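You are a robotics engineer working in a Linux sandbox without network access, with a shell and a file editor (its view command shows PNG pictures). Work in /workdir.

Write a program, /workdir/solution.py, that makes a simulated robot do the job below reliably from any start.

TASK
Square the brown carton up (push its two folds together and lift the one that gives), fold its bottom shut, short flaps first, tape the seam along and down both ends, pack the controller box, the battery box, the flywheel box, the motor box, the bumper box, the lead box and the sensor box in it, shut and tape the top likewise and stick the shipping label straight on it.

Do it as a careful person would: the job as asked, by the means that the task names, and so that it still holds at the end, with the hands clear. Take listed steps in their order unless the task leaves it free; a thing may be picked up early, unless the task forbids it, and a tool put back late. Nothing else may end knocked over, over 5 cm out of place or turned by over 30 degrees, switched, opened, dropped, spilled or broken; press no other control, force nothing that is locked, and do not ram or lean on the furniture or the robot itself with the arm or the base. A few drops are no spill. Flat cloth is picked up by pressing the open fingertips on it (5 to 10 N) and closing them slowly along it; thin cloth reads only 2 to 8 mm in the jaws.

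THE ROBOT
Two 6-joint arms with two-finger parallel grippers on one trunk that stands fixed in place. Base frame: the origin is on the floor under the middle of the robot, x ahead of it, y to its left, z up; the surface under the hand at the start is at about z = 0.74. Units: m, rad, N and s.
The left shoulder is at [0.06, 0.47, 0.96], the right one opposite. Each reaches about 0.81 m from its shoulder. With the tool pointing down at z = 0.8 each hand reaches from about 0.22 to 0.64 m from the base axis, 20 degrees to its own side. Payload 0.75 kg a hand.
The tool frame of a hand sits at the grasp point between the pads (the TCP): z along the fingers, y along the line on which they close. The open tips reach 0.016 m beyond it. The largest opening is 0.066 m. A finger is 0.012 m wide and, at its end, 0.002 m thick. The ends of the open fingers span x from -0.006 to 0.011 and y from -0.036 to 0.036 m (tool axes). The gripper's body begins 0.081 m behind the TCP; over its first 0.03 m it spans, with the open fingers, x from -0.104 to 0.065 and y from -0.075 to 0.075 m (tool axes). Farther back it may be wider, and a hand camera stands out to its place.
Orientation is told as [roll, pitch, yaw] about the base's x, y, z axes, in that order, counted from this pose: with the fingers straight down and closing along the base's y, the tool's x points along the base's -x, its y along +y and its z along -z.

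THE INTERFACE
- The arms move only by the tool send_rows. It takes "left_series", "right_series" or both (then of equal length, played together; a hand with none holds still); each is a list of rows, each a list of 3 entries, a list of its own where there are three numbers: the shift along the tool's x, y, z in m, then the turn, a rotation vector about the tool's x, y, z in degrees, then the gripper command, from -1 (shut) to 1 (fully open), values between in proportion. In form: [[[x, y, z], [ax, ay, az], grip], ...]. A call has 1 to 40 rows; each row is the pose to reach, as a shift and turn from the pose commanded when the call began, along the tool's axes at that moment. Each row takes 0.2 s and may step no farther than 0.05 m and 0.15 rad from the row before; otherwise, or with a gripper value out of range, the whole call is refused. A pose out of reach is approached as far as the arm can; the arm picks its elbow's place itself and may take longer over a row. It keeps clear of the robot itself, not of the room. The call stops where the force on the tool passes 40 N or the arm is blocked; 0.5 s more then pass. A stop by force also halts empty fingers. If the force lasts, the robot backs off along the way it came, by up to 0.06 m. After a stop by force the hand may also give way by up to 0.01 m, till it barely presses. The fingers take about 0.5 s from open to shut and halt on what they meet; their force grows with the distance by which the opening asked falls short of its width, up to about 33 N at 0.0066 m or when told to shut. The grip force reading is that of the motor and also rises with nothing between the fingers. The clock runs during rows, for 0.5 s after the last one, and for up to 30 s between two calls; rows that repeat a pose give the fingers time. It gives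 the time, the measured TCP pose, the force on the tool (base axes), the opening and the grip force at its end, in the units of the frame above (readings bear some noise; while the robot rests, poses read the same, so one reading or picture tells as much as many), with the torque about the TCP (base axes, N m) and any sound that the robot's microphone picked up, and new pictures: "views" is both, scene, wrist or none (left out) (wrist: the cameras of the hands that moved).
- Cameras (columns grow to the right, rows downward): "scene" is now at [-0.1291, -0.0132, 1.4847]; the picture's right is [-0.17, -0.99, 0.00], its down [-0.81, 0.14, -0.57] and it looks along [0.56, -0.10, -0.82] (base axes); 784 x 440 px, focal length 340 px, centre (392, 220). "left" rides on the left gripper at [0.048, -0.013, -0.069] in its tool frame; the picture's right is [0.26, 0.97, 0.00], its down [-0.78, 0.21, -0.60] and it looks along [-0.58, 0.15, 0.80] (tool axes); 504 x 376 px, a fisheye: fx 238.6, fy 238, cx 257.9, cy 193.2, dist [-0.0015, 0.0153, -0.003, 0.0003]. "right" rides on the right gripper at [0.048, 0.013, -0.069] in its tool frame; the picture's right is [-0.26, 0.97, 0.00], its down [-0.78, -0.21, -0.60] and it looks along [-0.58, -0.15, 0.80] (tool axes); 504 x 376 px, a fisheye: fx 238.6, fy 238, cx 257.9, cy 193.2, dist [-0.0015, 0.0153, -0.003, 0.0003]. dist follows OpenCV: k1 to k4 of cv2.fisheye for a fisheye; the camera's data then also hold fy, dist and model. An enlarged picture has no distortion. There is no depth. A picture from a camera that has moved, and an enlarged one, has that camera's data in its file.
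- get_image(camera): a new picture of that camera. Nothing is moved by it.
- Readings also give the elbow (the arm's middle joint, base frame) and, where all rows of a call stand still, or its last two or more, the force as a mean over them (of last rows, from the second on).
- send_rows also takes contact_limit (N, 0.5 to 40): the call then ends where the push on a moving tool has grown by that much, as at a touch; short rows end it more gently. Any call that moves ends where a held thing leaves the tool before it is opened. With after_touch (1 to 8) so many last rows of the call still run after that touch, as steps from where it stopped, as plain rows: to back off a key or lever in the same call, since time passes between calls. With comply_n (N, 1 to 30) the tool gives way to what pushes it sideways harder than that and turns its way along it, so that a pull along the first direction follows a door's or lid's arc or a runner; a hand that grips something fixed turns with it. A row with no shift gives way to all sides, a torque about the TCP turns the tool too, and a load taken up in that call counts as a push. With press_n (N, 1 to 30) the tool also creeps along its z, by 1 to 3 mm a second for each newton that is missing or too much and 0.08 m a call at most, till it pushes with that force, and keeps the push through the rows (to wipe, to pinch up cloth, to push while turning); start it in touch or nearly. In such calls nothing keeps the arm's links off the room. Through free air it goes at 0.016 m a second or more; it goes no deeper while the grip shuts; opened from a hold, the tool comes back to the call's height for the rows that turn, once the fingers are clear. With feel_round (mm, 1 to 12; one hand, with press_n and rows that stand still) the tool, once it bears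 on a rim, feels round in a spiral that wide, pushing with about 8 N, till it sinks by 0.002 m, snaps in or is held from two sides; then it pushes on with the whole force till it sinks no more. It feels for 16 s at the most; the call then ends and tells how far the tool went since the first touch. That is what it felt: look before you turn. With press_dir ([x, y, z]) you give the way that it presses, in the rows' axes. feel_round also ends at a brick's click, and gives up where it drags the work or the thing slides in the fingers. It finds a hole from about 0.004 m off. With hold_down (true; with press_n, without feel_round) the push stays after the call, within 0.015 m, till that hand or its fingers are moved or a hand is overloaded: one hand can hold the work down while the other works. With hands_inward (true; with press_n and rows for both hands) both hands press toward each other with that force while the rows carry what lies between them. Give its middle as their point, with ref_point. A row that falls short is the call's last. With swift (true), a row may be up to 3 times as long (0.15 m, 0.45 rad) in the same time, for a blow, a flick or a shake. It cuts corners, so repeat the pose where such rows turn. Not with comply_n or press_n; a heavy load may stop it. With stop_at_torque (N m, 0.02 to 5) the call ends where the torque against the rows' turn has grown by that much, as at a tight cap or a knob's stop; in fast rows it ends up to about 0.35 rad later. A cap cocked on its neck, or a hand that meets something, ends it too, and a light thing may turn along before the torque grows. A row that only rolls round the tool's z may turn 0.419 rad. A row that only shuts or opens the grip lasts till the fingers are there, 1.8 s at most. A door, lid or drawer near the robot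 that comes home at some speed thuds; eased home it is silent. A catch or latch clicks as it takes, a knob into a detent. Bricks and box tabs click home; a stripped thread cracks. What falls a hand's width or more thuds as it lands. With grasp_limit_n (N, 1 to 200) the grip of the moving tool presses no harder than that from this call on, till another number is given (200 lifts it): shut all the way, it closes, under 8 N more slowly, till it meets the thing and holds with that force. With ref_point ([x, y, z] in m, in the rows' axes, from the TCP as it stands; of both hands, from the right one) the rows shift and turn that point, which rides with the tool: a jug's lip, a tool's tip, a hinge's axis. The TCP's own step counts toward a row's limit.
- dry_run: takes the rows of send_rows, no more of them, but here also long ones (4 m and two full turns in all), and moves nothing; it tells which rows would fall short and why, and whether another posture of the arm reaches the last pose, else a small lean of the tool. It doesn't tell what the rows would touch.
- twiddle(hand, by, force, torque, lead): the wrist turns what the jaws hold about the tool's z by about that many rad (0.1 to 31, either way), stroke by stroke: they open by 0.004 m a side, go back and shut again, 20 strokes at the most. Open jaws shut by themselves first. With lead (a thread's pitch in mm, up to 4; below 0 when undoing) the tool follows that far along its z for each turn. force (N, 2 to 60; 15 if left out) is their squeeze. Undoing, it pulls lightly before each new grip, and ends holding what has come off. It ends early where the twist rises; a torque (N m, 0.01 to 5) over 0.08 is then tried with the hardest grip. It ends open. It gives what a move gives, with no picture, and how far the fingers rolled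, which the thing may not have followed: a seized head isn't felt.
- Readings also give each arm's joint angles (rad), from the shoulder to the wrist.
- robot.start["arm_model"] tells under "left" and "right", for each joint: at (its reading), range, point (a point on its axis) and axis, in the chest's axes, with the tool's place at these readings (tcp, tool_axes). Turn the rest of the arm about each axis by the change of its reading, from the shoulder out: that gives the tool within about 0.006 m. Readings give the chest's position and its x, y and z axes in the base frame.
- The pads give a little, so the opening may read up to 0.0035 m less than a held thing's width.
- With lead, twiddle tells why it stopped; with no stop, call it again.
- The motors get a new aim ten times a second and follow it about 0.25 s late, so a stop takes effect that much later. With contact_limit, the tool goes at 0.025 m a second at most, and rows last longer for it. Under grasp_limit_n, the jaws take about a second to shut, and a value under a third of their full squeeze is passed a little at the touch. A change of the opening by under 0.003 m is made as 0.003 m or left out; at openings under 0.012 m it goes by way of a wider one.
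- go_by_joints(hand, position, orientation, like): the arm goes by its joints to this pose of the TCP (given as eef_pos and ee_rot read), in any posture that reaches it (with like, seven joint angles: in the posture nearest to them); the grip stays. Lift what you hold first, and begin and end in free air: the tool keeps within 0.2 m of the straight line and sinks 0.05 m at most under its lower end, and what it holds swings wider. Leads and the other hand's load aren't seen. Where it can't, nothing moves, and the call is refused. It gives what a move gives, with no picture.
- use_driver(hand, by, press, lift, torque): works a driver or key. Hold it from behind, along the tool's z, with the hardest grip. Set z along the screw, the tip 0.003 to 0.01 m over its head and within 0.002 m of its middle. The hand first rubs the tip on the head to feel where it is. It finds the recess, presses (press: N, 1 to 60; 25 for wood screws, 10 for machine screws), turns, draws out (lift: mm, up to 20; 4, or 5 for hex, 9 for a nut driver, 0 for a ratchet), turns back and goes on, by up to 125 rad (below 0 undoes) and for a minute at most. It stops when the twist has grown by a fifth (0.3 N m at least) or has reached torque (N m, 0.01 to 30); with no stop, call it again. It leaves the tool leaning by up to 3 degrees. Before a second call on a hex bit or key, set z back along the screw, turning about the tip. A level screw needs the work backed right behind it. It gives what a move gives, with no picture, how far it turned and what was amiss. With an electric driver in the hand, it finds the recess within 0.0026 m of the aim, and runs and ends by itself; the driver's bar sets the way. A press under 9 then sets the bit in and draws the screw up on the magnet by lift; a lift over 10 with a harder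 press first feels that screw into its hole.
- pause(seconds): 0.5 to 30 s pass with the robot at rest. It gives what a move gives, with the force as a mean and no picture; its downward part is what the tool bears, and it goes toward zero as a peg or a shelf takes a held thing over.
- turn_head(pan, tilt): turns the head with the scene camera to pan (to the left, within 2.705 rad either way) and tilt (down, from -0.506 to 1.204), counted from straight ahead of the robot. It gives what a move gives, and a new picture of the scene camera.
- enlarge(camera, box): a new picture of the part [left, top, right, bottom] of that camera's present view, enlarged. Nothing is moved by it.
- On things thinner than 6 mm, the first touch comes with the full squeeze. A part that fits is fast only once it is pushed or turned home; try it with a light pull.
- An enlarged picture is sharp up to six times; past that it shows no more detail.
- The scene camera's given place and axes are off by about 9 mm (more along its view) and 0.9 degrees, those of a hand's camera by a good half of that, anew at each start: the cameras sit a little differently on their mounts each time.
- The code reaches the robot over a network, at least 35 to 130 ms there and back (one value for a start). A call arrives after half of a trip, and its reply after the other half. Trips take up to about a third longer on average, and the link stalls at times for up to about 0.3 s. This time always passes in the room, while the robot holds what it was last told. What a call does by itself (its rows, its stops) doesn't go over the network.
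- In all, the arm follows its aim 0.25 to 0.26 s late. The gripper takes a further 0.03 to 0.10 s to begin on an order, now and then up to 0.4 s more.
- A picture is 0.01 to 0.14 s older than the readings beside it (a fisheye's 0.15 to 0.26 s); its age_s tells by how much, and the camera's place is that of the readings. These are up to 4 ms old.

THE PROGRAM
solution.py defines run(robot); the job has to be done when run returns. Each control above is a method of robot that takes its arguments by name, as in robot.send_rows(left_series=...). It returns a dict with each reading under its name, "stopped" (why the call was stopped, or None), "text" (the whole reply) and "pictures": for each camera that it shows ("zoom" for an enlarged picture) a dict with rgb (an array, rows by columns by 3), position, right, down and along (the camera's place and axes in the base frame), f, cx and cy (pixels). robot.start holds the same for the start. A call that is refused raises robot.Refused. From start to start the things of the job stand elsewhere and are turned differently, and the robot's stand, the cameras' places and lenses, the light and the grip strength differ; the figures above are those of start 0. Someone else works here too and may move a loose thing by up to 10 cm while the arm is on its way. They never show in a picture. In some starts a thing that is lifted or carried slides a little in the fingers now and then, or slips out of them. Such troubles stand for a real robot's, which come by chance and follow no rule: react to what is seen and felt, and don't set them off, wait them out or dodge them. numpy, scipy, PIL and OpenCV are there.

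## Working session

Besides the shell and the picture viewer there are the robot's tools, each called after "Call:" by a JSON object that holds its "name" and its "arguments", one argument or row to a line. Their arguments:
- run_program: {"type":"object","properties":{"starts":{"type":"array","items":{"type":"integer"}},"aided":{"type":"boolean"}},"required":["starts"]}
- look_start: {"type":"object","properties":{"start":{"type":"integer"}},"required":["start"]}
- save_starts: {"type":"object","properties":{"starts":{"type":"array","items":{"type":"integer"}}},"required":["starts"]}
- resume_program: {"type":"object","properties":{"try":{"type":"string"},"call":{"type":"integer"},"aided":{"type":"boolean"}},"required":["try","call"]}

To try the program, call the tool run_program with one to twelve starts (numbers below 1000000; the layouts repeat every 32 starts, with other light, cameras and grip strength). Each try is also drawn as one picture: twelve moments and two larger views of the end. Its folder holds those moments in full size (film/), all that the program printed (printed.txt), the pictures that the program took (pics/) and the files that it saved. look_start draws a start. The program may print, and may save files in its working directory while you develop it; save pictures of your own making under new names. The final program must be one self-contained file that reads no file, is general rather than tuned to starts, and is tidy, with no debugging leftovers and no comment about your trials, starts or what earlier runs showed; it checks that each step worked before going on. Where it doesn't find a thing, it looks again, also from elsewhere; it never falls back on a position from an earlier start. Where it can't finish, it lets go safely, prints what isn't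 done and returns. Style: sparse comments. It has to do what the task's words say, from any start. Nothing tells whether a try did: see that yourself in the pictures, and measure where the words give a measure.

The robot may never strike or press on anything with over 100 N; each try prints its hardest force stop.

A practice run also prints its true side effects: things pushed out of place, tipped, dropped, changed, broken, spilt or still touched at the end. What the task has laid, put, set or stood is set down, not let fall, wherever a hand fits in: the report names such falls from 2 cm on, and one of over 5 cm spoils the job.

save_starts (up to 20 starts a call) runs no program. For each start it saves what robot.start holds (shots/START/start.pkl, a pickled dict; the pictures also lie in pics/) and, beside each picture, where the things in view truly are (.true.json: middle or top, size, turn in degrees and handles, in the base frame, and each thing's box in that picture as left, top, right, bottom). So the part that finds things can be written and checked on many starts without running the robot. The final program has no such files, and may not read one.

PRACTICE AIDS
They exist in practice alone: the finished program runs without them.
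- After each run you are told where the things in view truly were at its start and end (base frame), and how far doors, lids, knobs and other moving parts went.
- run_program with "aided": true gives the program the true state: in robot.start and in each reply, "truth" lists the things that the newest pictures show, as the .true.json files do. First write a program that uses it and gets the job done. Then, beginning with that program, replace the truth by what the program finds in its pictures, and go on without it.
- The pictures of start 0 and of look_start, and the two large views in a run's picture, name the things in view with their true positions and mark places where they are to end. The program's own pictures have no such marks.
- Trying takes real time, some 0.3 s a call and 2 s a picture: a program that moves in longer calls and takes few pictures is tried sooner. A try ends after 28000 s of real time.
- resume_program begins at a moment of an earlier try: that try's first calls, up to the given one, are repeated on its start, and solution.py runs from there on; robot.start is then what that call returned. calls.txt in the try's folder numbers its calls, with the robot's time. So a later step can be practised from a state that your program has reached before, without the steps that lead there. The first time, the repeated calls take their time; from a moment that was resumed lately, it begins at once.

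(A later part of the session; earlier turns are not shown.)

```bash
cd /workdir && cat src/core.py
```

```text
"""Erects a flat carton, tapes its bottom, packs seven boxes in it, tapes its top and labels it."""
import contextlib
import functools
import itertools
import re

import cv2
import numpy as np
from scipy.ndimage import map_coordinates
from scipy.optimize import least_squares
from scipy.spatial.transform import Rotation

HANDS = ("left", "right")
SIDE = {"left": -1.0, "right": 1.0}
OTHER = {"left": "right", "right": "left"}
TABLE = 0.74
TIP = 0.016
OPEN, SHUT = 0.066, 0.0
EX, EY, EZ = np.eye(3)
PAD = 0.006 * EZ
DOWN = np.diag([-1.0, 1.0, -1.0])
LIMITS = np.array([[-3.054, 3.054], [-1.815, 1.2217], [0.035, 3.106],
                   [-3.054, 3.054], [-1.832, 2.199], [-3.054, 3.054]])
COMPLIANCE = np.array([0.005, 0.0055, 0.004, 0.008, 0.005, 0.03])
REST = np.array([-0.3, -0.36, 1.9, 0.0, 1.4, 0.0])
CORNERS = np.array(list(itertools.product((-1.0, 1.0), repeat=3)))
rad = np.radians


class Failed(Exception):
    pass


# ------------------------------------------------------------------ geometry

def vec(*a):
    return np.array(a, float)


def norm(v):
    return np.linalg.norm(v, axis=-1)


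def unit(v):
    return v / norm(v)[..., None]


def wrap(a, period=2 * np.pi):
    return (a + period / 2) % period - period / 2


def heading(degrees):
    return vec(np.cos(rad(degrees)), np.sin(rad(degrees)), 0)


def expm(v):
    return cv2.Rodrigues(np.array(v, float))[0]


def logm(R):
    return Rotation.from_matrix(R).as_rotvec()


def about(axis):
    K = np.cross(np.eye(3), axis)

    def turn(a):
        a = np.asarray(a)[..., None, None]
        return np.eye(3) + np.sin(a) * K + (1 - np.cos(a)) * (K @ K)
    return turn


rot_x, rot_y, rot_z = about(EX), about(EY), about(EZ)


def frame(z, x=None, y=None):
    """Axes with the given z and, as nearly as can be, the given x or y."""
    z = unit(z)
    x = np.cross(y, z) if x is None else x
    x = unit(x - z * (x @ z))
    return np.column_stack([x, np.cross(z, x), z])


def camera_axes(picture):
    return np.column_stack([picture["right"], picture["down"], picture["along"]])


def leaning(toward, degrees):
    """Finger direction of a hand whose wrist leans from the vertical toward a level direction."""
    return -EZ * np.cos(rad(degrees)) - toward * np.sin(rad(degrees))


class Pose:
    """A pose of the TCP, with the opening asked for and the force that the hand is to exert."""

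    def __init__(self, p, R, gap=None, push=(0, 0, 0)):
        self.p, self.R, self.gap, self.push = p, R, gap, np.array(push, float)

    def moved(self, shift=0.0, gap=None, push=(0, 0, 0)):
        return Pose(self.p + shift, self.R, self.gap if gap is None else gap, push)

    @property
    def tip(self):
        return self.p + TIP * self.R[:, 2]


def tip_at(p, R, gap=None, push=(0, 0, 0)):
    return Pose(p - TIP * R[:, 2], R, gap, push)


class Block:
    """An upright cuboid; yaw is in degrees."""

    def __init__(self, centre, yaw, size):
        self.centre, self.yaw, self.size = np.array(centre, float), yaw, np.array(size, float)
        self.R = rot_z(rad(yaw))

    @property
    def top(self):
        return self.centre[2] + self.size[2] / 2

    def corners(self):
        return self.centre + (CORNERS * self.size / 2) @ self.R.T

    def gap(self, other):
        """The clear width between two footprints, along the best of their sides' directions."""
        axes = np.hstack([self.R[:, :2], other.R[:, :2]])
        spans = sum(b.size[:2] / 2 @ np.abs(b.R[:, :2].T @ axes) for b in (self, other))
        return (np.abs((self.centre - other.centre) @ axes) - spans).max()

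    def distance(self, points):
        d = np.abs((points - self.centre) @ self.R) - self.size / 2
        return norm(np.maximum(d, 0)) + np.minimum(d.max(-1), 0)


# ------------------------------------------------------------------ kinematics

def shoulder(h):
    return vec(0.06, -0.47 * SIDE[h], 0.96)


def fk(h, q):
    """TCP, tool axes, elbow and wrist centre at the joint angles q (one set or many)."""
    q, s = np.moveaxis(q, -1, 0), SIDE[h]
    A = rot_z(s * q[0])
    elbow = shoulder(h) + A @ rot_y(q[1]) @ vec(0.06, 0, 0.3)
    B = A @ rot_y(q[1] + q[2])
    wrist = elbow + 0.3 * B[..., 2]
    R = B @ rot_z(s * q[3]) @ rot_y(q[4]) @ rot_z(s * q[5])
    return wrist + 0.1997 * R[..., 2], R, elbow, wrist


def ik(h, p, R):
    """Both wrist postures for one pose or many; NaN where the arm is too short."""
    s = SIDE[h]
    d = p - 0.1997 * R[..., 2] - shoulder(h)
    upper, fore, crank = np.hypot(0.06, 0.3), 0.3, np.arctan(0.2)
    c = (norm(d) ** 2 - upper ** 2 - fore ** 2) / (2 * upper * fore)
    bend, turn = np.arccos(np.where(np.abs(c) < 1, c, np.nan)), np.arctan2(d[..., 1], d[..., 0])
    lean = (np.arctan2(norm(d[..., :2]), d[..., 2]) - crank
            - np.arctan2(fore * np.sin(bend), upper + fore * np.cos(bend)))
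    M = rot_y(-lean - bend - crank) @ rot_z(-turn) @ R
    a, b = np.arctan2(M[..., 1, 2], M[..., 0, 2]), np.arccos(np.clip(M[..., 2, 2], -1, 1))
    g = np.arctan2(M[..., 2, 1], -M[..., 2, 0])
    arm = (s * turn, lean, bend + crank)
    return np.array([np.stack([*arm, s * a, b, s * g], -1),
                     np.stack([*arm, wrap(s * a + np.pi), -b, wrap(s * g + np.pi)], -1)])


def margin(q):
    return np.nan_to_num(np.minimum(q - LIMITS[:, 0], LIMITS[:, 1] - q).min(-1), nan=-9.0)


def jacobian(h, q):
    p, R, elbow, wrist = fk(h, q)
    s = SIDE[h]
    pitch = rot_z(s * q[0]) @ EY
    fore = unit(wrist - elbow)
    axes = np.array([s * EZ, pitch, pitch, s * fore, expm(fore * s * q[3]) @ pitch, s * R[:, 2]])
    points = np.array([shoulder(h), shoulder(h), elbow, wrist, wrist, wrist])
    return np.hstack([np.cross(axes, p - points), axes]).T


def hand_balls(gap):
    """Balls (x, y, z, radius) in the tool frame that cover the hand."""
    fingers = [(0.002, s * (gap / 2 + y), z, r) for y, z, r in
               ((-0.001, 0.009, 0.007), (0.001, -0.008, 0.011), (0.003, -0.028, 0.017), (0.006, -0.052, 0.023)) for s in (-1, 1)]
    rail = [(0, y, -0.09, 0.025) for y in np.linspace(-0.056, 0.056, 5)]
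    cameras = [(-0.087, 0, -0.108, 0.034), (-0.05, 0, -0.11, 0.028), (0.055, 0, -0.079, 0.013)]
    return np.array(fingers + rail + cameras + [(0, 0, z, 0.036) for z in (-0.13, -0.165, -0.2)])


def steps_between(a, b, shift, turn):
    angle = np.arccos(np.clip((np.trace(a.R.T @ b.R) - 1) / 2, -1, 1))
    return int(max(1, np.ceil(norm(a.p - b.p) / shift), np.ceil(angle / turn)))


def between(a, b, n):
    spin = logm(a.R.T @ b.R)
    gap = a.gap if b.gap is None else b.gap
    return [Pose(a.p + (b.p - a.p) * t, a.R @ expm(spin * t), gap if a.gap is None else a.gap + (gap - a.gap) * t,
                 a.push + (b.push - a.push) * t) for t in np.arange(1, n + 1) / n]


def densify(path, shift=0.03, turn=0.15):
    out = path[:1]
    for pose in path[1:]:
        out = out + between(out[-1], pose, steps_between(out[-1], pose, shift, turn))
    return out


class Arm:
    """One arm: its calibration, what it holds, and the model of its soft joints."""

    def __init__(self, name, q, picture):
        self.name = name
        p, R = fk(name, q)[:2]
        self.eye = (picture["position"] - p) @ R, R.T @ camera_axes(picture)
        self.offset, self.base, self.mount = np.zeros(6), np.zeros(3), np.zeros(6)
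        self.gap = OPEN
        self.carry()
        self.lose(q)

    def carry(self, balls=(), weight=0.0, balance=(0, 0, 0), point=(0, 0, TIP)):
        """What the hand holds, and the point that pushes, in the tool frame."""
        self.load, self.weight = np.reshape(balls, (-1, 4)), weight
        self.balance, self.point = np.array(balance, float), np.array(point, float)

    def lose(self, q):
        self.want, self.sent, self.eased = q.copy(), q.copy(), q.copy()
        self.way, self.trim, self.push = np.zeros(6), np.zeros(6), np.zeros(3)
        self.anchored = False

    def pose(self, q):
        p, R = fk(self.name, q + self.offset)[:2]
        return Pose(p + self.base, R, self.gap, self.push)

    def postures(self, path):
        return ik(self.name, np.array([a.p for a in path]) - self.base, np.array([a.R for a in path])) - self.offset

    def track(self, path, q):
        """Joint angles along the poses, going on from q."""
        out = []
        for pair in self.postures(path).swapaxes(0, 1):
            change = wrap(pair - q)
            q = q + change[np.argmin(np.abs(change).sum(1))]
            out.append(q)
        return np.array(out)

    def balls(self, Q, gap=None):
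        p, R, elbow, wrist = fk(self.name, Q + self.offset)
        hand = np.vstack([hand_balls(self.gap if gap is None else gap), self.load])
        links = [elbow + (wrist - elbow) * t for t in (0.85, 0.65, 0.45, 0.25, 0.0)]
        centres = np.concatenate([p[:, None] + hand[:, :3] @ R.swapaxes(1, 2), np.stack(links, 1)], 1)
        return centres + self.base, np.r_[hand[:, 3], [0.04] * 5]

    def command(self, q, push):
        self.want, self.push = q.copy(), push
        p, R, elbow, wrist = fk(self.name, q)
        lift = self.weight * EZ
        wrench = np.r_[push + lift, np.cross(R @ self.point, push) + np.cross(R @ self.balance, lift)]
        if wrench.any():
            q = q + COMPLIANCE * (wrench @ jacobian(self.name, q))
        self.way = np.clip(self.way + (q - self.eased) / 0.004, -1, 1)
        self.eased = q
        reach = (np.array([elbow, wrist, wrist + 0.08 * R[:, 2]]) - shoulder(self.name)) @ rot_z(SIDE[self.name] * q[0])[:, 0]
        torque = 9.81 * reach @ vec(0.93, 0.45, 0.8)
        friction = vec(0.0035, 0.004 + 0.002 * abs(torque), 0.009, 0.007, 0.0045, 0.005)
        sag = vec(0, 0.0033 * torque, 0.004, 0, 0.001, 0)
        return np.clip(q + friction * self.way - sag + self.trim, LIMITS[:, 0] + 0.004, LIMITS[:, 1] - 0.004)


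# ------------------------------------------------------------------ motion

class Rig:
    """Moves the arms in calibrated coordinates, round the things that it knows of."""

    def __init__(self, robot):
        self.robot = robot
        self.last = robot.start
        self.arm = {h: Arm(h, self.joints(h), robot.start["pictures"][h]) for h in HANDS}
        self.things = {"deck": Block((-0.31, 0, 0.42), 0, (1, 1.6, 0.835)), "mast": Block((-0.17, 0, 1.2), 0, (0.16, 0.2, 0.8))}
        self.heard = []
        self.random = np.random.default_rng(0)

    def joints(self, h):
        return np.array(self.last[h + "_joint angles"], float)[[0, 1, 3, 4, 5, 6]]

    def pose(self, h):
        return self.arm[h].pose(self.joints(h))

    def aim(self, h):
        return self.arm[h].pose(self.arm[h].want)

    def lag(self, h):
        return self.aim(h).tip - self.pose(h).tip

    def width(self, h):
        return self.last[h + "_grip_width"]

    def force(self, h):
        return np.array(self.last[h + "_force"], float)

    def pause(self, seconds):
        self.last = self.robot.pause(seconds=seconds)

    def play(self, tracks, **options):
        """Sends each hand's list of (joint angles, opening, push) as rows; False if the robot stopped short."""
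        rows, self.heard = {h: [] for h in tracks}, []
        before = {h: self.arm[h].sent for h in tracks}
        for step in zip(*tracks.values()):
            after = {h: self.arm[h].command(q, push) for h, (q, _, push) in zip(tracks, step)}
            n = max(self.rows_needed(h, before[h], after[h], 0.045, 0.135, 1) for h in tracks)
            for h, (_, gap, _) in zip(tracks, step):
                rows[h] += [(q, gap) for q in np.linspace(before[h], after[h], n + 1)[1:]]
            before = after
        for i in range(0, len(rows[next(iter(rows))]), 40):
            series = {}
            for h in tracks:
                arm, part = self.arm[h], rows[h][i:i + 40]
                p0, R0 = fk(h, arm.sent)[:2]
                p, R = fk(h, np.array([q for q, _ in part]))[:2]
                series[h + "_series"] = [[a.tolist(), b.tolist(), float(np.clip(2 * gap / OPEN - 1, -1, 1))] for a, b, (_, gap)
                                         in zip((p - p0) @ R0, np.degrees(logm(R0.T @ R)), part)]
                arm.sent, arm.gap = part[-1]
            self.last = self.robot.send_rows(**series, **options)
            self.heard += re.findall(r"\w+", self.last["text"])
            astray = any(np.abs(self.joints(h) - self.arm[h].sent).max() > 0.7 for h in tracks)
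            if self.last["stopped"] or astray or "out of reach" in self.last["text"]:
                for h in HANDS if self.last["stopped"] else tracks:
                    self.arm[h].lose(self.joints(h))
                return False
        return True

    @staticmethod
    def rows_needed(h, qa, qb, shift, turn, samples=12):
        p, R = fk(h, np.linspace(qa, qb, samples + 1))[:2]
        angles = np.arccos(np.clip((np.einsum("nij,nij->n", R[1:], R[:-1]) - 1) / 2, -1, 1))
        return max(1, int(np.ceil(samples * max(norm(np.diff(p, axis=0)).max() / shift, angles.max() / turn))))

    def move(self, left=None, right=None, shift=0.02, turn=0.08, **options):
        """Straight lines through poses; lists for both hands are of equal length and run together."""
        paths = {h: w if isinstance(w, list) else [w] for h, w in zip(HANDS, (left, right)) if w is not None}
        dense = {h: [self.aim(h)] for h in paths}
        for leg in zip(*paths.values()):
            n = max(steps_between(dense[h][-1], to, shift, turn) for h, to in zip(paths, leg))
            for h, to in zip(paths, leg):
                dense[h] += between(dense[h][-1], to, n)
        tracks = {}
        for h, path in dense.items():
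            Q = self.arm[h].track(path[1:], self.arm[h].want)
            if margin(Q).min() < -0.02:
                raise Failed(f"the {h} hand cannot reach {np.round(path[-1].p, 3)}")
            tracks[h] = [(q, a.gap, a.push) for q, a in zip(Q, path[1:])]
        return self.play(tracks, **options)

    def grip(self, rows=1, **gaps):
        return self.play({h: [(self.arm[h].want, gap, self.arm[h].push)] * rows for h, gap in gaps.items()})

    def settle(self, *hands, within=0.0015, tries=3):
        """In free air: trims the commands until the readings are where they should be."""
        for _ in range(tries):
            off = [h for h in hands if norm(self.lag(h)) > within or norm(logm(self.pose(h).R.T @ self.aim(h).R)) > 0.015]
            if not off:
                return
            for h in off:
                arm = self.arm[h]
                error = arm.want - self.joints(h)
                back = (error * arm.way < 0) & (np.abs(error) > 0.002)
                arm.trim = np.clip(arm.trim + np.where(back, 0.0, error), -0.05, 0.05)
                arm.way = np.where(back, arm.way + np.sign(error) * 1.2, arm.way)
            self.grip(**{h: self.arm[h].gap for h in off})

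    def bear(self, h, pose, reading):
        """Presses down at a pose, harder and harder, till the force reads that much."""
        for push in np.arange(4, reading + 1, 2.5):
            if not self.move(**{h: pose.moved(push=-push * EZ)}, shift=0.004):
                return False
            if norm(self.force(h)) > reading:
                break
        return True

    def lower(self, h, pose, heights):
        """Goes down through these heights over a pose, till what the hand holds is borne."""
        for up in heights:
            if not self.move(**{h: pose.moved(up * EZ, SHUT)}, shift=0.004) or self.lag(h)[2] < -0.0045 - 0.5 * max(up, 0):
                break
        log("   lowered", round(up * 1000), (self.lag(h) * 1000).round())  #D

    def clearance(self, h, Q, ignore=(), gap=None):
        """Least distance of the arm and its load from the table, the things and the other arm, for each posture."""
        centres, radii = self.arm[h].balls(Q, gap)
        height = centres[..., 2] - TABLE + 0.015 * (np.arange(len(radii)) < 4)
        gaps = [height + ("table" in ignore)] + [b.distance(centres) for name, b in self.things.items() if name not in ignore]
        if OTHER[h] not in ignore:
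            theirs, sizes = self.arm[OTHER[h]].balls(self.joints(OTHER[h])[None])
            gaps.append((norm(centres[:, :, None] - theirs[0]) - sizes).min(-1))
        column = shoulder(h) + (centres[:, -1] - shoulder(h)) * vec(-0.2, 0, 0.2, 0.4, 0.6)[:, None, None]
        own = (norm(centres[:, :-5] - column[:, :, None]) - radii[:-5]).min((0, 2)) - 0.07
        return np.minimum((np.min(gaps, 0) - radii).min(-1), own)

    def route(self, h, goal):
        start = self.arm[h].want
        ends = self.clearance(h, np.array([start, goal])) - 0.003

        def free(a, b):
            Q = np.linspace(a, b, int(np.abs((b - a) * vec(25, 25, 20, 8, 10, 6)).max()) + 3)
            need = np.minimum(ends[0] + 0.02 * norm(Q - start), ends[1] + 0.02 * norm(Q - goal))
            return (self.clearance(h, Q) > np.minimum(need, 0.02)).all()

        if free(start, goal):
            return [goal]
        out, back = [], []
        for spread in (0.15, 0.3, 0.5, 0.8):
            mix = np.clip(self.random.uniform(-0.3, 1.3, (80, 1)), 0, 1)
            vias = start + (goal - start) * mix + self.random.normal(0, spread, (80, 6)) - spread * np.eye(6)[1]
            vias = vias[(margin(vias) > 0.1) & (self.clearance(h, vias) > 0.03)]
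            for via in sorted(vias, key=lambda q: norm(q - start) + norm(q - goal))[:30]:
                reached, leads = free(start, via), free(via, goal)
                if reached and leads:
                    return [via, goal]
                out, back = out + [via] * int(reached), back + [via] * int(leads)
            for a, b in sorted(itertools.product(out, back), key=lambda ab: norm(ab[0] - ab[1]))[:20]:
                if free(a, b):
                    return [a, b, goal]
        raise Failed(f"no free way for the {h} arm")

    def jump(self, h, q):
        """The robot's own joint move: it passes the straight wrist, and leaves the command exactly known."""
        arm = self.arm[h]
        sent = arm.command(q, np.zeros(3))
        p, R = fk(h, sent)[:2]
        try:
            self.last = self.robot.go_by_joints(hand=h, position=p.tolist(), like=np.insert(sent, 2, 0).tolist(),
                                                orientation=Rotation.from_matrix(R @ DOWN).as_euler("xyz").tolist())
        except self.robot.Refused:
            log("   jump", np.degrees(self.joints(h)).round(), np.degrees(q).round())  #D
            arm.lose(self.joints(h))
            return False
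        if self.last["stopped"] or np.abs(self.joints(h) - sent).max() > 0.3:
            arm.lose(self.joints(h))
            return False
        arm.sent, arm.anchored = sent, True
        return True

    def swing(self, h, goal, pace):
        arm = self.arm[h]
        start = arm.want
        if start[4] * goal[4] < 0 or min(abs(start[4]), abs(goal[4])) < 0.2:
            n = self.rows_needed(h, start, goal, 0.25, 1.5)
            if all(self.jump(h, q) for q in np.linspace(start, goal, n + 1)[1:]):
                return True
            if self.last["stopped"]:
                return False
            start, pace = arm.want, 0.5
        n = self.rows_needed(h, start, goal, 0.034 * pace, 0.1 * pace) + 2
        ease = [t - np.sin(2 * np.pi * t) / (4 * np.pi) for t in np.arange(1, n + 1) / n]
        return self.play({h: [(start + (goal - start) * t, arm.gap, np.zeros(3)) for t in ease]})

    def travel(self, h, goal, pace=1.0):
        """Through free air to these joint angles."""
        arm = self.arm[h]
        for _ in range(4):
            arm.trim = np.zeros(6)
            if np.abs(goal - arm.want).max() < 1e-3 or all(self.swing(h, q, pace) for q in self.route(h, goal)):
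                if not arm.anchored:
                    self.jump(h, goal)
                return
        raise Failed(f"the {h} arm is held up on its way")

    def rate(self, h, path, ignore=(), wrists=(0, 1)):
        """How well the arm can follow a path (0: not at all), and the joint angles to begin it with."""
        arm, best = self.arm[h], (0.0, None)
        if not margin(arm.postures(path)).max(0).min() > 0.03:
            return best
        path = densify(path)
        gap = max(arm.gap if a.gap is None else a.gap for a in path)
        for q in arm.postures(path[:1])[wrists, 0]:
            Q = arm.track(path, q)
            joints = min(margin(Q).min() - 0.03, Q[:, 2].min() - 0.4, 0.3)
            wrist = min(np.abs(Q[:, 4]).min() - 0.1, 0.9 - np.abs(np.diff(Q, axis=0)).max(initial=0), 0.3)
            room = min(20 * self.clearance(h, Q, ignore, gap).min(), 0.3) if joints > 0 and wrist > 0 else 0
            if room > 0:
                score = 1 + np.sqrt(0.3 * vec(joints, wrist, room)).sum() - 0.005 * np.abs(q - arm.want).sum()
                best = max(best, (score, q), key=lambda b: b[0])
        return best

    def ranked(self, h, build, options, cost=None, ignore=()):
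        """(option, first joint angles) for the options whose paths the arm can follow, the best first."""
        rated = [(*self.rate(h, build(*option), ignore), option) for option in options]
        rated = [(score - (cost(*option) if cost else 0), option, q) for score, q, option in rated if score]
        return [(option, q) for _, option, q in sorted(rated, key=lambda r: -r[0])]

    def choose(self, h, build, options, cost=None, ignore=()):
        found = self.ranked(h, build, options, cost, ignore)
        if not found:
            raise Failed(f"the {h} hand finds no posture for its work")
        return found[0]

    def agree(self, build, shared, own=((),), cost=None, ignore=()):
        """For each hand, the arguments of its path and its first joint angles: one shared option, and one of its own."""
        best, plans = 0.0, None
        for common in shared:
            rated = {}
            for h in HANDS:
                tried = [(*self.rate(h, build(h, *common, *option), (*ignore, OTHER[h])), (*common, *option)) for option in own]
                tried = [(score - (cost(*option) if cost else 0), option, q) for score, q, option in tried if score]
                if not tried:
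                    break
                rated[h] = max(tried, key=lambda t: t[0])
            scores = [r[0] for r in rated.values()]
            if len(rated) == 2 and sum(scores) + min(scores) > best:
                best, plans = sum(scores) + min(scores), {h: r[1:] for h, r in rated.items()}
        if plans is None:
            raise Failed("the two hands find no posture for their work")
        log("agree", round(best / 3, 2), {h: p[0] for h, p in plans.items()})  #D
        return {h: p[0] for h, p in plans.items()}, {h: p[1] for h, p in plans.items()}

    def both(self, build, **options):
        return self.move(build("left"), build("right"), **options)

    def enter(self, goals, gap):
        self.grip(**{h: gap for h in goals})
        for h in sorted(goals, key=lambda h: -self.clearance(h, goals[h][None])[0]):
            self.travel(h, goals[h])

    def withdraw(self, *hands, by=0.06):
        """Lets go of any push, and draws the hands back along their fingers and a little up."""
        paths = {h: [self.aim(h).moved(k * (0.3 * EZ - self.aim(h).R[:, 2])) for k in (0.0, by)] for h in hands}
        self.move(**paths, shift=0.012)

    def rest(self, *hands):
        for h in hands:
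            self.travel(h, REST)
```

```bash
cd /workdir && cat off.py && cat src/dev.py | head -135 && ls runs/117_start6 && ls runs/117_start6/film && grep -n "creased\|drag\|agree" runs/117_start6/log.txt | head -20
```

```text
exec(open('/workdir/plan1.py').read().split("if __name__")[0])
import zlib
log=lambda *a: None
def loadck(f):
    n,name,truth,st=pickle.loads(zlib.decompress(open(f,'rb').read())); r=types.SimpleNamespace(n=n,truth=truth); return thaw(st,{},r)
def why(g,h,path,ignore=()):
    path=densify(path); arm=g.arm[h]; out=[]
    gap=max(arm.gap if a.gap is None else a.gap for a in path)
    for q in arm.postures(path[:1])[:,0]:
        Q=arm.track(path,q); m=np.nan_to_num(np.minimum(Q-LIMITS[:,0],LIMITS[:,1]-Q),nan=-9); i,k=np.unravel_index(m.argmin(),m.shape)
        c=g.clearance(h,np.nan_to_num(Q),(*ignore,OTHER[h]),gap)
        out.append(f"m{m.min():.2f}(j{k}@{i}/{len(Q)}) el{np.nanmin(Q[:,2]):.2f} w{np.nanmin(np.abs(Q[:,4])):.2f}@{np.nanargmin(np.abs(Q[:,4])) if np.isfinite(Q[:,4]).any() else -1} c{c.min()*1000:.0f}@{c.argmin()}")
    return " | ".join(out)
def sview(j,f):
    p=load(f); return View(p,*Eyes.scene_camera(p,j.eyes.error),j.eyes.white['scene'])
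def overlay(v,field,pieces,reach=.004):
    im=np.clip(v.picture['rgb']*1.4,0,255).astype(np.uint8).copy(); P,A=v.outline(pieces,.006); good,n,t=v.edges(field,P,A,reach*v.scale(P[0]))
    for p,g in zip(v.project(P),good): cv2.circle(im,(int(p[0]),int(p[1])),1,(0,255,0) if g else (255,0,255),-1)
    return im
def grey(f): return np.dstack([np.where(np.isnan(f),0,f*255),np.nan_to_num(f)*255,np.where(np.isnan(f),160,f*255)]).astype(np.uint8)

# ---- dev helpers
import json, pickle, traceback, re
np.set_printoptions(precision=3, suppress=True, linewidth=170)
def log(*a):
    with open("log.txt", "a") as f: print(*a, file=f)
STATE = None
class Counter:
    def __init__(self, robot, n=0): self.r, self.n, self.start, self.Refused, self.truth = robot, n, robot.start, robot.Refused, {}; self.note(robot.start)
    def note(self, r):
        for t in r.get("truth", []): self.truth[t["name"]] = t
    def __getattr__(self, name):
        if name.startswith("__"): raise AttributeError(name)
        f = getattr(self.r, name)
        def call(**k):
            self.n += 1
            try: r = f(**k)
            except self.Refused as e:
                self.n -= 1; log(f"   #{self.n} {name} REFUSED {str(e)[:200]}"); raise
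            self.note(r)
            if r.get("stopped"): log(f"   #{self.n} {name} STOP {r['stopped'][:120]}")
            for line in r.get("text", "").split("\n"):
                if line.strip() and "allow a turn" not in line and "stops so far" not in line and "rip" not in line.replace("grip", "") and "snap" not in line and not line.startswith(("t:", "left_", "right_", "chest", "head", "truth")) and "png" not in line and name not in ("enlarge", "get_image") and not (r.get("stopped") and r["stopped"][:20] in line): log(f"   #{self.n} {name}: {line[:200]}")
            return r
        return call
def rep(g, tag, *hands):
    for h in hands or HANDS:
        a, b = g.pose(h), g.aim(h)
        log(f"{tag} #{g.robot.n} t={g.last['t']:.0f} {h[0]} tip{a.tip} e{((a.tip-b.tip)*1000).round(0)} r{np.degrees(logm(a.R@b.R.T)).round(0)} F{g.force(h).round(0)} w{g.width(h)*1000:.1f}")
def tr(g, key="carton"):
    out = []
    for t in g.robot.truth.values():
        if key in t["name"]:
            n = t["name"].replace("brown carton ", "").replace(" flap", "").replace("bottom", "b").replace("top", "t")
            if "now" in t: out.append(f"{n}={t['now']:.0f}")
            elif "inside" not in n: out.append(f"{n}:{t.get('top', t.get('centre'))} y{t.get('yaw')} t{t.get('tilt')}")
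    log("   T", "; ".join(sorted(out)))
def cmp_box(g, name, box, share, tag):
    t = g.robot.truth.get(name + " box")
    if box is None or t is None: log("   see", name, "none" if box is None else box.centre, round(share, 2), tag)
    elif tag is not False or share < 0.7: log("   see", name, {True: "near", False: "far"}.get(tag, tag), ((box.centre - t["centre"]) * 1000).round(), f"yaw {wrap(box.yaw - t['yaw'], 90):.0f} share {share:.2f}")
def cmp_grasp(g, h, name, box, how):
    t = g.robot.truth.get(name + " box"); a = g.pose(h)
    if t: log("   grasp", name, h, how, "finger-truth y", round((a.p - t["centre"]) @ a.R[:, 1] * 1000), "box", ((box.centre - t["centre"]) * 1000).round(), "lag", (g.lag(h) * 1000).round(), "w", round((g.width(h) - across(box, how[0])) * 1000, 1))
def cmp_held(j):
    h, name, home, how = j.held; t = j.rig.robot.truth.get(name + " box"); p = j.rig.pose(h); g = box_grasp(home, 0, *how)
    if t: log("   held shift", (((np.array(t["centre"]) - p.p) @ p.R - (home.centre - g.p) @ g.R) * 1000).round(), "tilt", t.get("tilt"))
def cmp_all(j):
    T = j.rig.robot.truth
    if not T: return
    out = [f"{k[:3]}{((j.things[k].centre - T[k + ' box']['centre'])[:2] * 1000).round()}{wrap(j.things[k].yaw - T[k + ' box']['yaw'], 90):.0f}" for k in BOXES if k + " box" in T]
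    t = T.get("red tape gun")
    if t and j.gun: out.append(f"gun{((j.gun[0] - t['handles'][0])[:2] * 1000).round()}{j.gun[1] - t['yaw']:.0f}")
    t = T.get("shipping label")
    if t: out.append(f"label{((j.label[0] - t['centre'])[:2] * 1000).round()}{j.label[1] - t['yaw']:.0f}" if j.label else "NO LABEL")
    log("survey", " ".join(out), np.round(j.edges, 2))
def truth_of(g, name, key="now"):
    t = g.robot.truth.get("brown carton " + name)
    return None if t is None else t.get(key)
def cmp_tube(g, centre, yaw, shear, share):
    t = g.robot.truth.get("brown carton inside"); e = ""
    if t:
        u = heading(t["yaw"]); e = ((centre - vec(*t["top"][:2], TABLE) - 0.045 * np.cross(EZ, u)) * 1000).round()[:2], round(yaw - t["yaw"]), truth_of(g, "right wall"), truth_of(g, "left wall")
    log("   tube", centre[:2], round(yaw), "shear", shear, f"share {share:.2f} err", *e)
def cmp_carton(g, centre, axis, angles, share):
    T = g.robot.truth; t = T.get("brown carton inside"); e = ""
    if t: e = ((centre - vec(*t["top"][:2], TABLE)) * 1000).round()[:2], round(wrap(axis - t["yaw"], 180)), "tilt", t.get("tilt"), " ".join(f"{k.split()[2][0]}{k.split()[3][0]}{v['now']:.0f}" for k, v in sorted(T.items()) if "now" in v and abs(v["now"]) > 1.5)
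    log("   carton", centre[:2], round(axis), angles, f"share {share:.2f} err", *e)
def cmp_gun(g, centre, yaw, share):
    t = g.robot.truth.get("red tape gun")
    log("   gun", f"share {share:.2f}", t and (((centre - t["handles"][0]) * 1000).round()[:2], round(yaw - t["yaw"])))
def cmp_label(j, centre, yaw, share):
    t = j.rig.robot.truth.get("shipping label"); c = j.carton; e = ""
    loc = lambda p: ((p - c.at(0, LABEL_OFF)) @ np.array([c.out(LEFT), c.out(NEAR)]).T * 1000).round()
    k = j.rig.robot.truth.get("brown carton inside")
    if t and k: e = "true", loc(np.array(t["centre"]) - k["top"] + c.centre), round(wrap(t["yaw"] + 90 - k["yaw"], 180), 1), "tilt", t.get("tilt"), t["foot_top_z"]
    log("   label", loc(centre), f"{yaw - c.axis:.1f} share {share:.2f}", *e)
def rep_roller(j, twist=0, force=0):
    g, c = j.rig, j.carton; A = g.arm["right"]; axes = np.array([c.out(LEFT), c.out(NEAR), EZ])
    at = lambda P: (axes @ (P.p + P.R @ A.point - c.at()) * 1000).round()
    k = g.robot.truth.get("red tape gun"); tru = ""
    if k:
        ins = g.robot.truth["brown carton inside"]; tc = Carton(np.array(ins["top"][:2]), c.axis + wrap(ins["yaw"] - c.axis, 180), c.rim); A2 = np.array([tc.out(LEFT), tc.out(NEAR), EZ])
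        t = A2[0]; o, m = np.array(k["handles"][0]), np.array(k["centre"]); d = m - o
        psi = np.arctan2(-d[2], -d @ t) + np.arctan2(0.0175, 0.0935); ug = -(t * np.cos(psi) + EZ * np.sin(psi))
        tru = f"true{(A2 @ (m + 0.1385 * ug - 0.0485 * np.cross(A2[1], ug) + A2[1] * (d @ A2[1]) * 1.48 - tc.at()) * 1000).round()} psi{np.degrees(psi):.0f} yw{np.degrees(d @ A2[1] / 0.095):.0f}"
    log(f"  #{g.robot.n} f{force:.0f} tw{twist:.0f} read{at(g.pose('right'))} {tru} F{(axes @ g.force('right')).round()} w{g.width('right') * 1000:.1f}".replace(".]", "]").replace(". ", " "), *[w for w in g.heard if w in ("rip", "snap", "snip", "cut", "thud")])
def freeze(o, memo):
    if isinstance(o, Counter): return ("__robot__",)
    if type(o).__name__ in globals() and type(o).__module__ == __name__:
        if id(o) in memo: return ("__ref__", id(o))
        memo[id(o)] = 1
        return ("__obj__", type(o).__name__, id(o), freeze(o.__dict__, memo))
    if isinstance(o, dict):
        if id(o) in memo: return ("__ref__", id(o))
        memo[id(o)] = o
        return ("__dict__", id(o), {k: (v * 0 if k == "rgb" else {} if k == "pictures" else freeze(v, memo)) for k, v in o.items()})
    if isinstance(o, (list, tuple)): return ("__seq__", type(o), [freeze(v, memo) for v in o])
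    return o
def thaw(o, memo, robot):
    if not isinstance(o, tuple): return o
    if o[0] == "__robot__": return robot
    if o[0] == "__ref__": return memo[o[1]]
    if o[0] == "__seq__": return o[1](thaw(v, memo, robot) for v in o[2])
    if o[0] == "__dict__":
        d = memo[o[1]] = {}; d.update({k: thaw(v, memo, robot) for k, v in o[2].items()}); return d
    x = memo[o[2]] = object.__new__(globals()[o[1]]); x.__dict__ = thaw(o[3], memo, robot); return x
def ck(j, name):
    import zlib
    r = j.rig.robot; open(f"{name}.ck", "wb").write(zlib.compress(pickle.dumps((r.n, name, r.truth, freeze(j, {}))))); log(f"CK {name} #{r.n} t={j.rig.last['t']:.0f}")
def snap(j, P=(0.4, -0.05, 0.85), r=0.2, key="carton"):
    j.eyes.scene(Block(P, 0, (r, 2 * r, r)).corners())
    if key: tr(j.rig, key)
def dev_run(robot, steps):
    import zlib
    robot = Counter(robot)
    if STATE:
        robot.n, name, robot.truth, st = pickle.loads(zlib.decompress(STATE)); robot.note(robot.start); j = thaw(st, {}, robot)
        if name in steps: steps = steps[steps.index(name) + 1:]
    else: j = Job(robot)
    for k, v in dict(gun_out=False, holding=False, gun_rest=None, label_roll=None, held=None, levels=[FLOOR] * 3, unpacked=list(BOXES)).items(): j.__dict__.setdefault(k, v)
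    if j.eyes: j.eyes.__dict__.setdefault("brink", None)
    for s in steps:
        for attempt in range(2):
            try:
                n = s.rstrip("0123456789"); (getattr(j, n) if hasattr(j, n) else lambda: globals()[n](j))(); ck(j, s); break
            except Exception as e:
                log(f"FAIL #{robot.n}", ">".join(f"{f.name}:{f.lineno}" for f in traceback.extract_tb(e.__traceback__)[1:]), repr(e))
                if not isinstance(e, (Failed, robot.Refused)): return
                j.stand_clear()
        else: return
    log("DONE")
STOP = None
cal.dat
calibrate.ck
calls.txt
clear.ck
film
film.png
log.txt
pics
printed.txt
solution.py
square.ck
stand_up.ck
survey.ck
00_0s.png
01_51s.png
02_98s.png
03_165s.png
04_262s.png
05_356s.png
06_558s.png
07_738s.png
08_910s.png
09_1125s.png
10_1317s.png
11_1564s.png
19:agree 1.83 {'left': (10, 0), 'right': (0, 0)}
22:agree 1.67 {'left': (np.float64(0.09),), 'right': (np.float64(0.09),)}
32:agree 1.82 {'left': (20, 0), 'right': (0, 0)}
35:agree 1.66 {'left': (np.float64(0.09),), 'right': (np.float64(0.09),)}
46:agree 1.65 {'left': (np.float64(0.09),), 'right': (np.float64(0.09),)}
60:agree 1.77 {'left': (30, 0), 'right': (0, 0)}
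63:agree 1.67 {'left': (np.float64(0.09),), 'right': (np.float64(0.09),)}
74:agree 1.75 {'left': (30, 0), 'right': (0, 0)}
77:agree 1.66 {'left': (np.float64(0.09),), 'right': (np.float64(0.09),)}
91:agree 1.44 {'left': (22, 74), 'right': (22, 74)}
102:agree 1.87 {'left': (0,), 'right': (0,)}
104:creased #343 t=804 l tip[0.384 0.03  0.923] e[14. -9. 55.] r[-4. -7. -3.] F[ 3. -6. 32.] w0.0
105:creased #343 t=804 r tip[ 0.412 -0.136  0.868] e[-5.  3. -0.] r[-0. -0.  1.] F[-0.  4.  6.] w0.0
111:drag (0, 0, 1)
115:agree 1.69 {'left': (60, 41), 'right': (0, 41)}
125:drag (0, 0, 1)
129:agree 1.88 {'left': (0,), 'right': (0,)}
131:creased #402 t=945 l tip[0.384 0.035 0.924] e[ 11. -13.  58.] r[-5. -6. -2.] F[ 3. -8. 27.] w0.0
132:creased #402 t=945 r tip[ 0.412 -0.136  0.869] e[-3.  6.  3.] r[ 1. -1.  0.] F[1. 8. 1.] w0.0
138:drag (0, 0, 1)
```

```bash
cd /workdir && sed -n 15,125p runs/117_start6/log.txt | cut -c1-170; for r in 0 2 33 35 15; do grep -A3 "creased" runs/117_start$r/log.txt | cut -c1-150 | head -3; grep -B2 "creased" runs/117_start$r/log.txt | head -2 | cut -c1-150; done
```

```text
   see bumper put [  4. -10.   0.] yaw 0 share 1.00
survey con[ 8. -6.]-1 bat[ 8. -6.]0 fly[ 9. -7.]0 mot[ 9. -7.]1 bum[ 9. -7.]1 lea[ 9. -7.]1 sen[ 9. -5.]-3 gun[10. -2.]1 label[ 6. -7.]-0 [0.3 0.6]
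CK clear #115 t=268
   tube [0.446 0.006] -97 shear 2 share 0.98 err [ 6. -4.] 0 2.0 2.0
agree 1.83 {'left': (10, 0), 'right': (0, 0)}
   tube [0.446 0.006] -97 shear 2 share 0.96 err [ 6. -4.] 0 2.0 2.0
   tube [ 0.403 -0.021] -92 shear 2 share 1.00 err [ 4. -4.] 0 2.0 2.0
agree 1.67 {'left': (np.float64(0.09),), 'right': (np.float64(0.09),)}
   tube [ 0.403 -0.021] -92 shear 2 share 0.99 err [ 4. -4.] 0 2.0 2.0
touch left 8.4 [-0.001  0.001 -0.005] [-1.   0.3  0.4]
touch right 0.3 [-0.001 -0.001 -0.004] [-8.8 -3.1 12.3]
  squeeze 0.018 apart 0.4060 F -3 1 z 0.0042 0.0262 178.0
  squeeze 0.024 apart 0.3993 F -4 2 z 0.0042 0.0275 178.0
   T back wall=178
   T back wall=178
bent #148 t=351 r tip[ 0.398 -0.124  0.843] e[-1.  4.  1.] r[ 1.  0. -0.] F[-3. -5.  1.] w0.0
   tube [ 0.406 -0.053] -93 shear 2 share 0.98 err [ 4. -3.] 1 2.0 2.0
agree 1.82 {'left': (20, 0), 'right': (0, 0)}
   tube [ 0.406 -0.053] -94 shear 2 share 0.78 err [ 4. -3.] 0 2.0 2.0
   tube [ 0.403 -0.026] -92 shear 2 share 1.00 err [ 4. -4.] 0 2.0 2.0
agree 1.66 {'left': (np.float64(0.09),), 'right': (np.float64(0.09),)}
   tube [ 0.403 -0.026] -92 shear 2 share 0.99 err [ 4. -3.] 0 2.0 2.0
touch left -6.5 [-0.001  0.001 -0.006] [-8.1  9.1 13. ]
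touch right 0.2 [-0.003 -0.002 -0.004] [-4.5 -1.1  8.6]
  squeeze 0.018 apart 0.4228 F -17 14 z 0.0052 0.0230 178.0
  squeeze 0.024 apart 0.4232 F -21 16 z 0.0051 0.0230 178.0
  squeeze 0.030 apart 0.4230 F -22 17 z 0.0049 0.0218 171.6
  squeeze 0.036 apart 0.4232 F -25 20 z 0.0050 0.0211 171.7
  squeeze 0.042 apart 0.4223 F -29 23 z 0.0053 0.0210 171.9
   #189 send_rows STOP stopped in row 1 (left hand): the force on the tool passed its limit at 40 N (the readings are from after the stop); the
   tube [ 0.409 -0.028] -93 shear 2 share 1.00 err [ 4. -4.] 0 2.0 2.0
agree 1.65 {'left': (np.float64(0.09),), 'right': (np.float64(0.09),)}
   tube [ 0.409 -0.028] -93 shear 2 share 1.00 err [ 4. -4.] 0 2.0 2.0
touch left 4.3 [ 0.    -0.    -0.004] [ 0.  -0.9  0.3]
touch right -0.1 [ 0.002 -0.    -0.007] [-7.5 -3.3 19.6]
  squeeze 0.018 apart 0.4204 F -11 10 z 0.0035 0.0235 178.0
  squeeze 0.024 apart 0.4210 F -15 13 z 0.0034 0.0236 178.0
  squeeze 0.030 apart 0.4201 F -18 16 z 0.0041 0.0225 178.0
  squeeze 0.036 apart 0.4203 F -20 19 z 0.0031 0.0223 178.0
  squeeze 0.042 apart 0.4204 F -23 21 z 0.0040 0.0214 178.0
  squeeze 0.048 apart 0.4208 F -27 25 z 0.0033 0.0209 178.0
   T back wall=178
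   T back wall=178
bent #224 t=500 r tip[ 0.402 -0.132  0.841] e[-2.  2. -1.] r[ 0. -0. -0.] F[-3. -4.  1.] w0.0
   tube [ 0.42  -0.086] -90 shear 2 share 0.97 err [ 4. -4.] 0 2.0 2.0
agree 1.77 {'left': (30, 0), 'right': (0, 0)}
   tube [ 0.421 -0.086] -90 shear 2 share 0.85 err [ 5. -4.] 0 2.0 2.0
   tube [ 0.402 -0.025] -92 shear 2 share 0.99 err [ 4. -3.] 0 2.0 2.0
agree 1.67 {'left': (np.float64(0.09),), 'right': (np.float64(0.09),)}
   tube [ 0.402 -0.025] -92 shear 2 share 0.99 err [ 4. -3.] 0 2.0 2.0
touch left -4.5 [-0.001 -0.002 -0.004] [-6.2  8.3 11.8]
touch right -0.5 [ 0.002  0.    -0.006] [-9.3 -4.3 24.1]
  squeeze 0.018 apart 0.4069 F -3 2 z 0.0053 0.0228 178.0
  squeeze 0.024 apart 0.4030 F -2 2 z 0.0055 0.0243 178.0
  squeeze 0.030 apart 0.3952 F -3 3 z 0.0053 0.0230 178.0
   T back wall=178
   T back wall=178
bent #267 t=601 r tip[ 0.396 -0.132  0.839] e[-2. -1. -3.] r[ 0.  0. -0.] F[-4. -4.  0.] w0.0
   tube [ 0.405 -0.108] -91 shear 2 share 0.98 err [ 4. -3.] 0 2.0 2.0
agree 1.75 {'left': (30, 0), 'right': (0, 0)}
   tube [ 0.406 -0.108] -91 shear 2 share 0.79 err [ 5. -3.] 0 2.0 2.0
   tube [ 0.403 -0.028] -91 shear 2 share 1.00 err [ 4. -4.] 0 2.0 2.0
agree 1.66 {'left': (np.float64(0.09),), 'right': (np.float64(0.09),)}
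   tube [ 0.403 -0.027] -91 shear 2 share 1.00 err [ 4. -4.] 0 2.0 2.0
touch left 0.3 [-0.001  0.002 -0.006] [-10.3  11.1  14. ]
touch right 0.1 [ 0.002  0.001 -0.004] [-4.2 -0.5 11.6]
  squeeze 0.018 apart 0.4231 F -13 12 z 0.0053 0.0248 178.0
  squeeze 0.024 apart 0.4233 F -21 15 z 0.0052 0.0242 178.0
  squeeze 0.030 apart 0.4231 F -22 17 z 0.0048 0.0221 177.4
  squeeze 0.036 apart 0.4229 F -24 20 z 0.0047 0.0217 171.7
   T back wall=92
   T back wall=45
bent #306 t=700 r tip[ 0.406 -0.137  0.865] e[ 6. -3. 23.] r[ 1. -2. -1.] F[-3. -9. 21.] w0.0
   tube [ 0.4   -0.118] -91 shear 90 share 0.92 err [ 4. -0.] 1 91.1 91.1
CK square #311 t=717
   tube [ 0.4   -0.118] -91 shear 90 share 0.91 err [ 4. -0.] 1 91.1 91.1
agree 1.44 {'left': (22, 74), 'right': (22, 74)}
   tube [ 0.4   -0.118] -92 shear 90 share 0.91 err [ 4. -0.] 0 91.1 91.1
pinch #324 t=743 l tip[0.305 0.007 0.875] e[-1.  0.  0.] r[-0. -0. -0.] F[-0.  3.  1.] w2.6
pinch #324 t=743 r tip[ 0.3   -0.236  0.872] e[-1.  1. -3.] r[-0.  1.  0.] F[ 0. -2.  2.] w2.6
stood #325 t=751 l tip[0.403 0.081 0.976] e[-4. -0.  6.] r[ 0. -0.  0.] F[-5.  4.  6.] w2.2
stood #325 t=751 r tip[ 0.468 -0.155  0.976] e[-2. -0.  5.] r[ 0. -0.  0.] F[-6. -4.  8.] w2.6
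CK stand_up #329 t=764
   carton [ 0.393 -0.05 ] 105 (0, 0, 0, 0) share 0.87 err [10. -4.] -2 tilt None bw91 lw89 rw89
   carton [ 0.393 -0.05 ] 105 (0, 0, 0, 0) share 0.87 err [10. -4.] -2 tilt None bw91 lw89 rw89
   carton [ 0.393 -0.05 ] 105 (0, 0, 0, 0) share 0.86 err [10. -4.] -2 tilt None bw91 lw89 rw89
   carton [ 0.393 -0.05 ] 105 (0, 0, 0, 0) share 0.86 err [10. -4.] -2 tilt None bw91 lw89 rw89
agree 1.87 {'left': (0,), 'right': (0,)}
   carton [ 0.393 -0.05 ] 105 (0, 0, 0, 0) share 0.86 err [10. -4.] -2 tilt None bw91 lw89 rw89
creased #343 t=804 l tip[0.384 0.03  0.923] e[14. -9. 55.] r[-4. -7. -3.] F[ 3. -6. 32.] w0.0
creased #343 t=804 r tip[ 0.412 -0.136  0.868] e[-5.  3. -0.] r[-0. -0.  1.] F[-0.  4.  6.] w0.0
   T back b=2; front b=0; left b=94; right b=154
   gun share 1.00 (array([10., -5.]), 1)
station [ 0.415 -0.14   0.74 ] 125.0 1
   carton [ 0.392 -0.053] 108 (87, 0, 87, 0) share 0.88 err [ 6. -3.] 0 tilt None bw89 lb56 lw91 rb94 rw91
   carton [ 0.393 -0.053] 108 (87, 0, 87, 0) share 0.93 err [ 7. -3.] 0 tilt None bw89 lb56 lw91 rb94 rw91
drag (0, 0, 1)
pinch #355 t=831 r tip[ 0.31  -0.079  0.977] e[1. 0. 0.] r[ 0.  0. -0.] F[1. 2. 3.] w2.6
   carton [ 0.416 -0.138] 125 (87, 0, 87, 0) share 0.93 err [ 6. -2.] 0 tilt None bw89 lb56 lw91 rb94 rw91
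   carton [ 0.416 -0.138] 125 (87, 0, 87, 0) share 0.93 err [ 6. -2.] 0 tilt None bw89 lb56 lw91 rb94 rw91
agree 1.69 {'left': (60, 41), 'right': (0, 41)}
   carton [ 0.416 -0.138] 125 (87, 0, 87, 0) share 0.92 err [ 6. -2.] 0 tilt None bw89 lb56 lw91 rb94 rw91
  flap 0 lead {'left': 0, 'right': 0} 0.2 0.3
  flap 9 lead {'left': 1, 'right': 3} 0.5 0.7
  flap 18 lead {'left': 13, 'right': 4} 3.9 4.3
  flap 27 lead {'left': 41, 'right': 6} 1.7 6.7
   #373 send_rows STOP stopped in row 7 (left hand): the arm was blocked (hand on something outside); the commanded pose is now the measured on
   carton [ 0.44  -0.124] 127 (70, 5, 70, 5) share 0.88 err [12. -8.] 0 tilt None bw92 lb56 lw88 rb94 rw88
   carton [ 0.44  -0.124] 127 (70, 5, 70, 5) share 0.86 err [12. -8.] 0 tilt None bw92 lb56 lw88 rb94 rw88
   carton [ 0.441 -0.124] 128 (70, 5, 70, 5) share 0.76 err [13. -8.] 1 tilt None bw92 lb56 lw88 rb94 rw88
drag (0, 0, 1)
creased #257 t=560 l tip[0.331 0.03  0.871] e[ 1. -1.  2.] r[-0. -1. -0.] F[ 0. -2.  4.] w0.0
creased #257 t=560 r tip[ 0.374 -0.143  0.868] e[-4.  3. -1.] r[-0.  0.  0.] F[-0.  3.  4.] w0.0
   T back b=0; front b=0; left b=154; right b=154
agree 1.83 {'left': (0,), 'right': (0,)}
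   carton [ 0.354 -0.057] 105 (0, 0, 0, 0) share 0.92 err [ 6. -0.] -1 tilt None bw90 lw90 rw90
creased #246 t=534 l tip[0.33  0.031 0.871] e[-1. -2.  3.] r[-0. -0.  0.] F[ 1. -3.  2.] w0.0
creased #246 t=534 r tip[ 0.373 -0.144  0.87 ] e[-4.  1.  2.] r[0. 0. 0.] F[-1.  6.  7.] w0.0
   T back b=-0; front b=0; left b=154; right b=154
agree 1.84 {'left': (0,), 'right': (0,)}
   carton [ 0.354 -0.056] 105 (0, 0, 0, 0) share 0.90 err [11. -2.] -1 tilt None bw92 lw88 rw88
creased #283 t=611 l tip[0.331 0.036 0.867] e[ 2.  1. -1.] r[-0. -1. -0.] F[-0. -0.  2.] w0.0
creased #283 t=611 r tip[ 0.373 -0.141  0.868] e[-4.  2. -1.] r[-0.  0. -0.] F[-1.  5.  5.] w0.0
   T back b=-0; front b=0; left b=154; right b=155
agree 1.82 {'left': (0,), 'right': (0,)}
   carton [ 0.353 -0.054] 105 (0, 0, 0, 0) share 0.91 err [ 1. -4.] 0 tilt None bw90 lw90 rw90
creased #213 t=460 l tip[0.328 0.034 0.872] e[-3. -2.  3.] r[-1. -1. -0.] F[ 1. -1.  2.] w0.0
creased #213 t=460 r tip[ 0.373 -0.14   0.869] e[-4.  3.  0.] r[0. 0. 0.] F[-1.  3.  5.] w0.0
   T back b=-0; front b=0; left b=152; right b=154
agree 1.85 {'left': (0,), 'right': (0,)}
   carton [ 0.353 -0.053] 104 (0, 0, 0, 0) share 0.90 err [ 5. -0.] -2 tilt None bw92 lw88 rw88
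creased #223 t=473 l tip[0.349 0.017 0.925] e[0. 0. 0.] r[0. 0. 0.] F[ 0. -1.  6.] w0.0
creased #223 t=473 r tip[ 0.376 -0.144  0.873] e[0. 0. 0.] r[0. 0. 0.] F[-1.  0.  0.] w0.0
   T back b=-1; front b=0; left b=91; right b=151
   carton [ 0.357 -0.057] 104 (0, 0, 0, 0) share 0.83 err [-0. -5.] -2 tilt None bw91 lw89 rw89
   #223 send_rows STOP stopped in row 36 (left hand): the force on the tool passed its limit at 42 N (the readings are from after the stop); th
```

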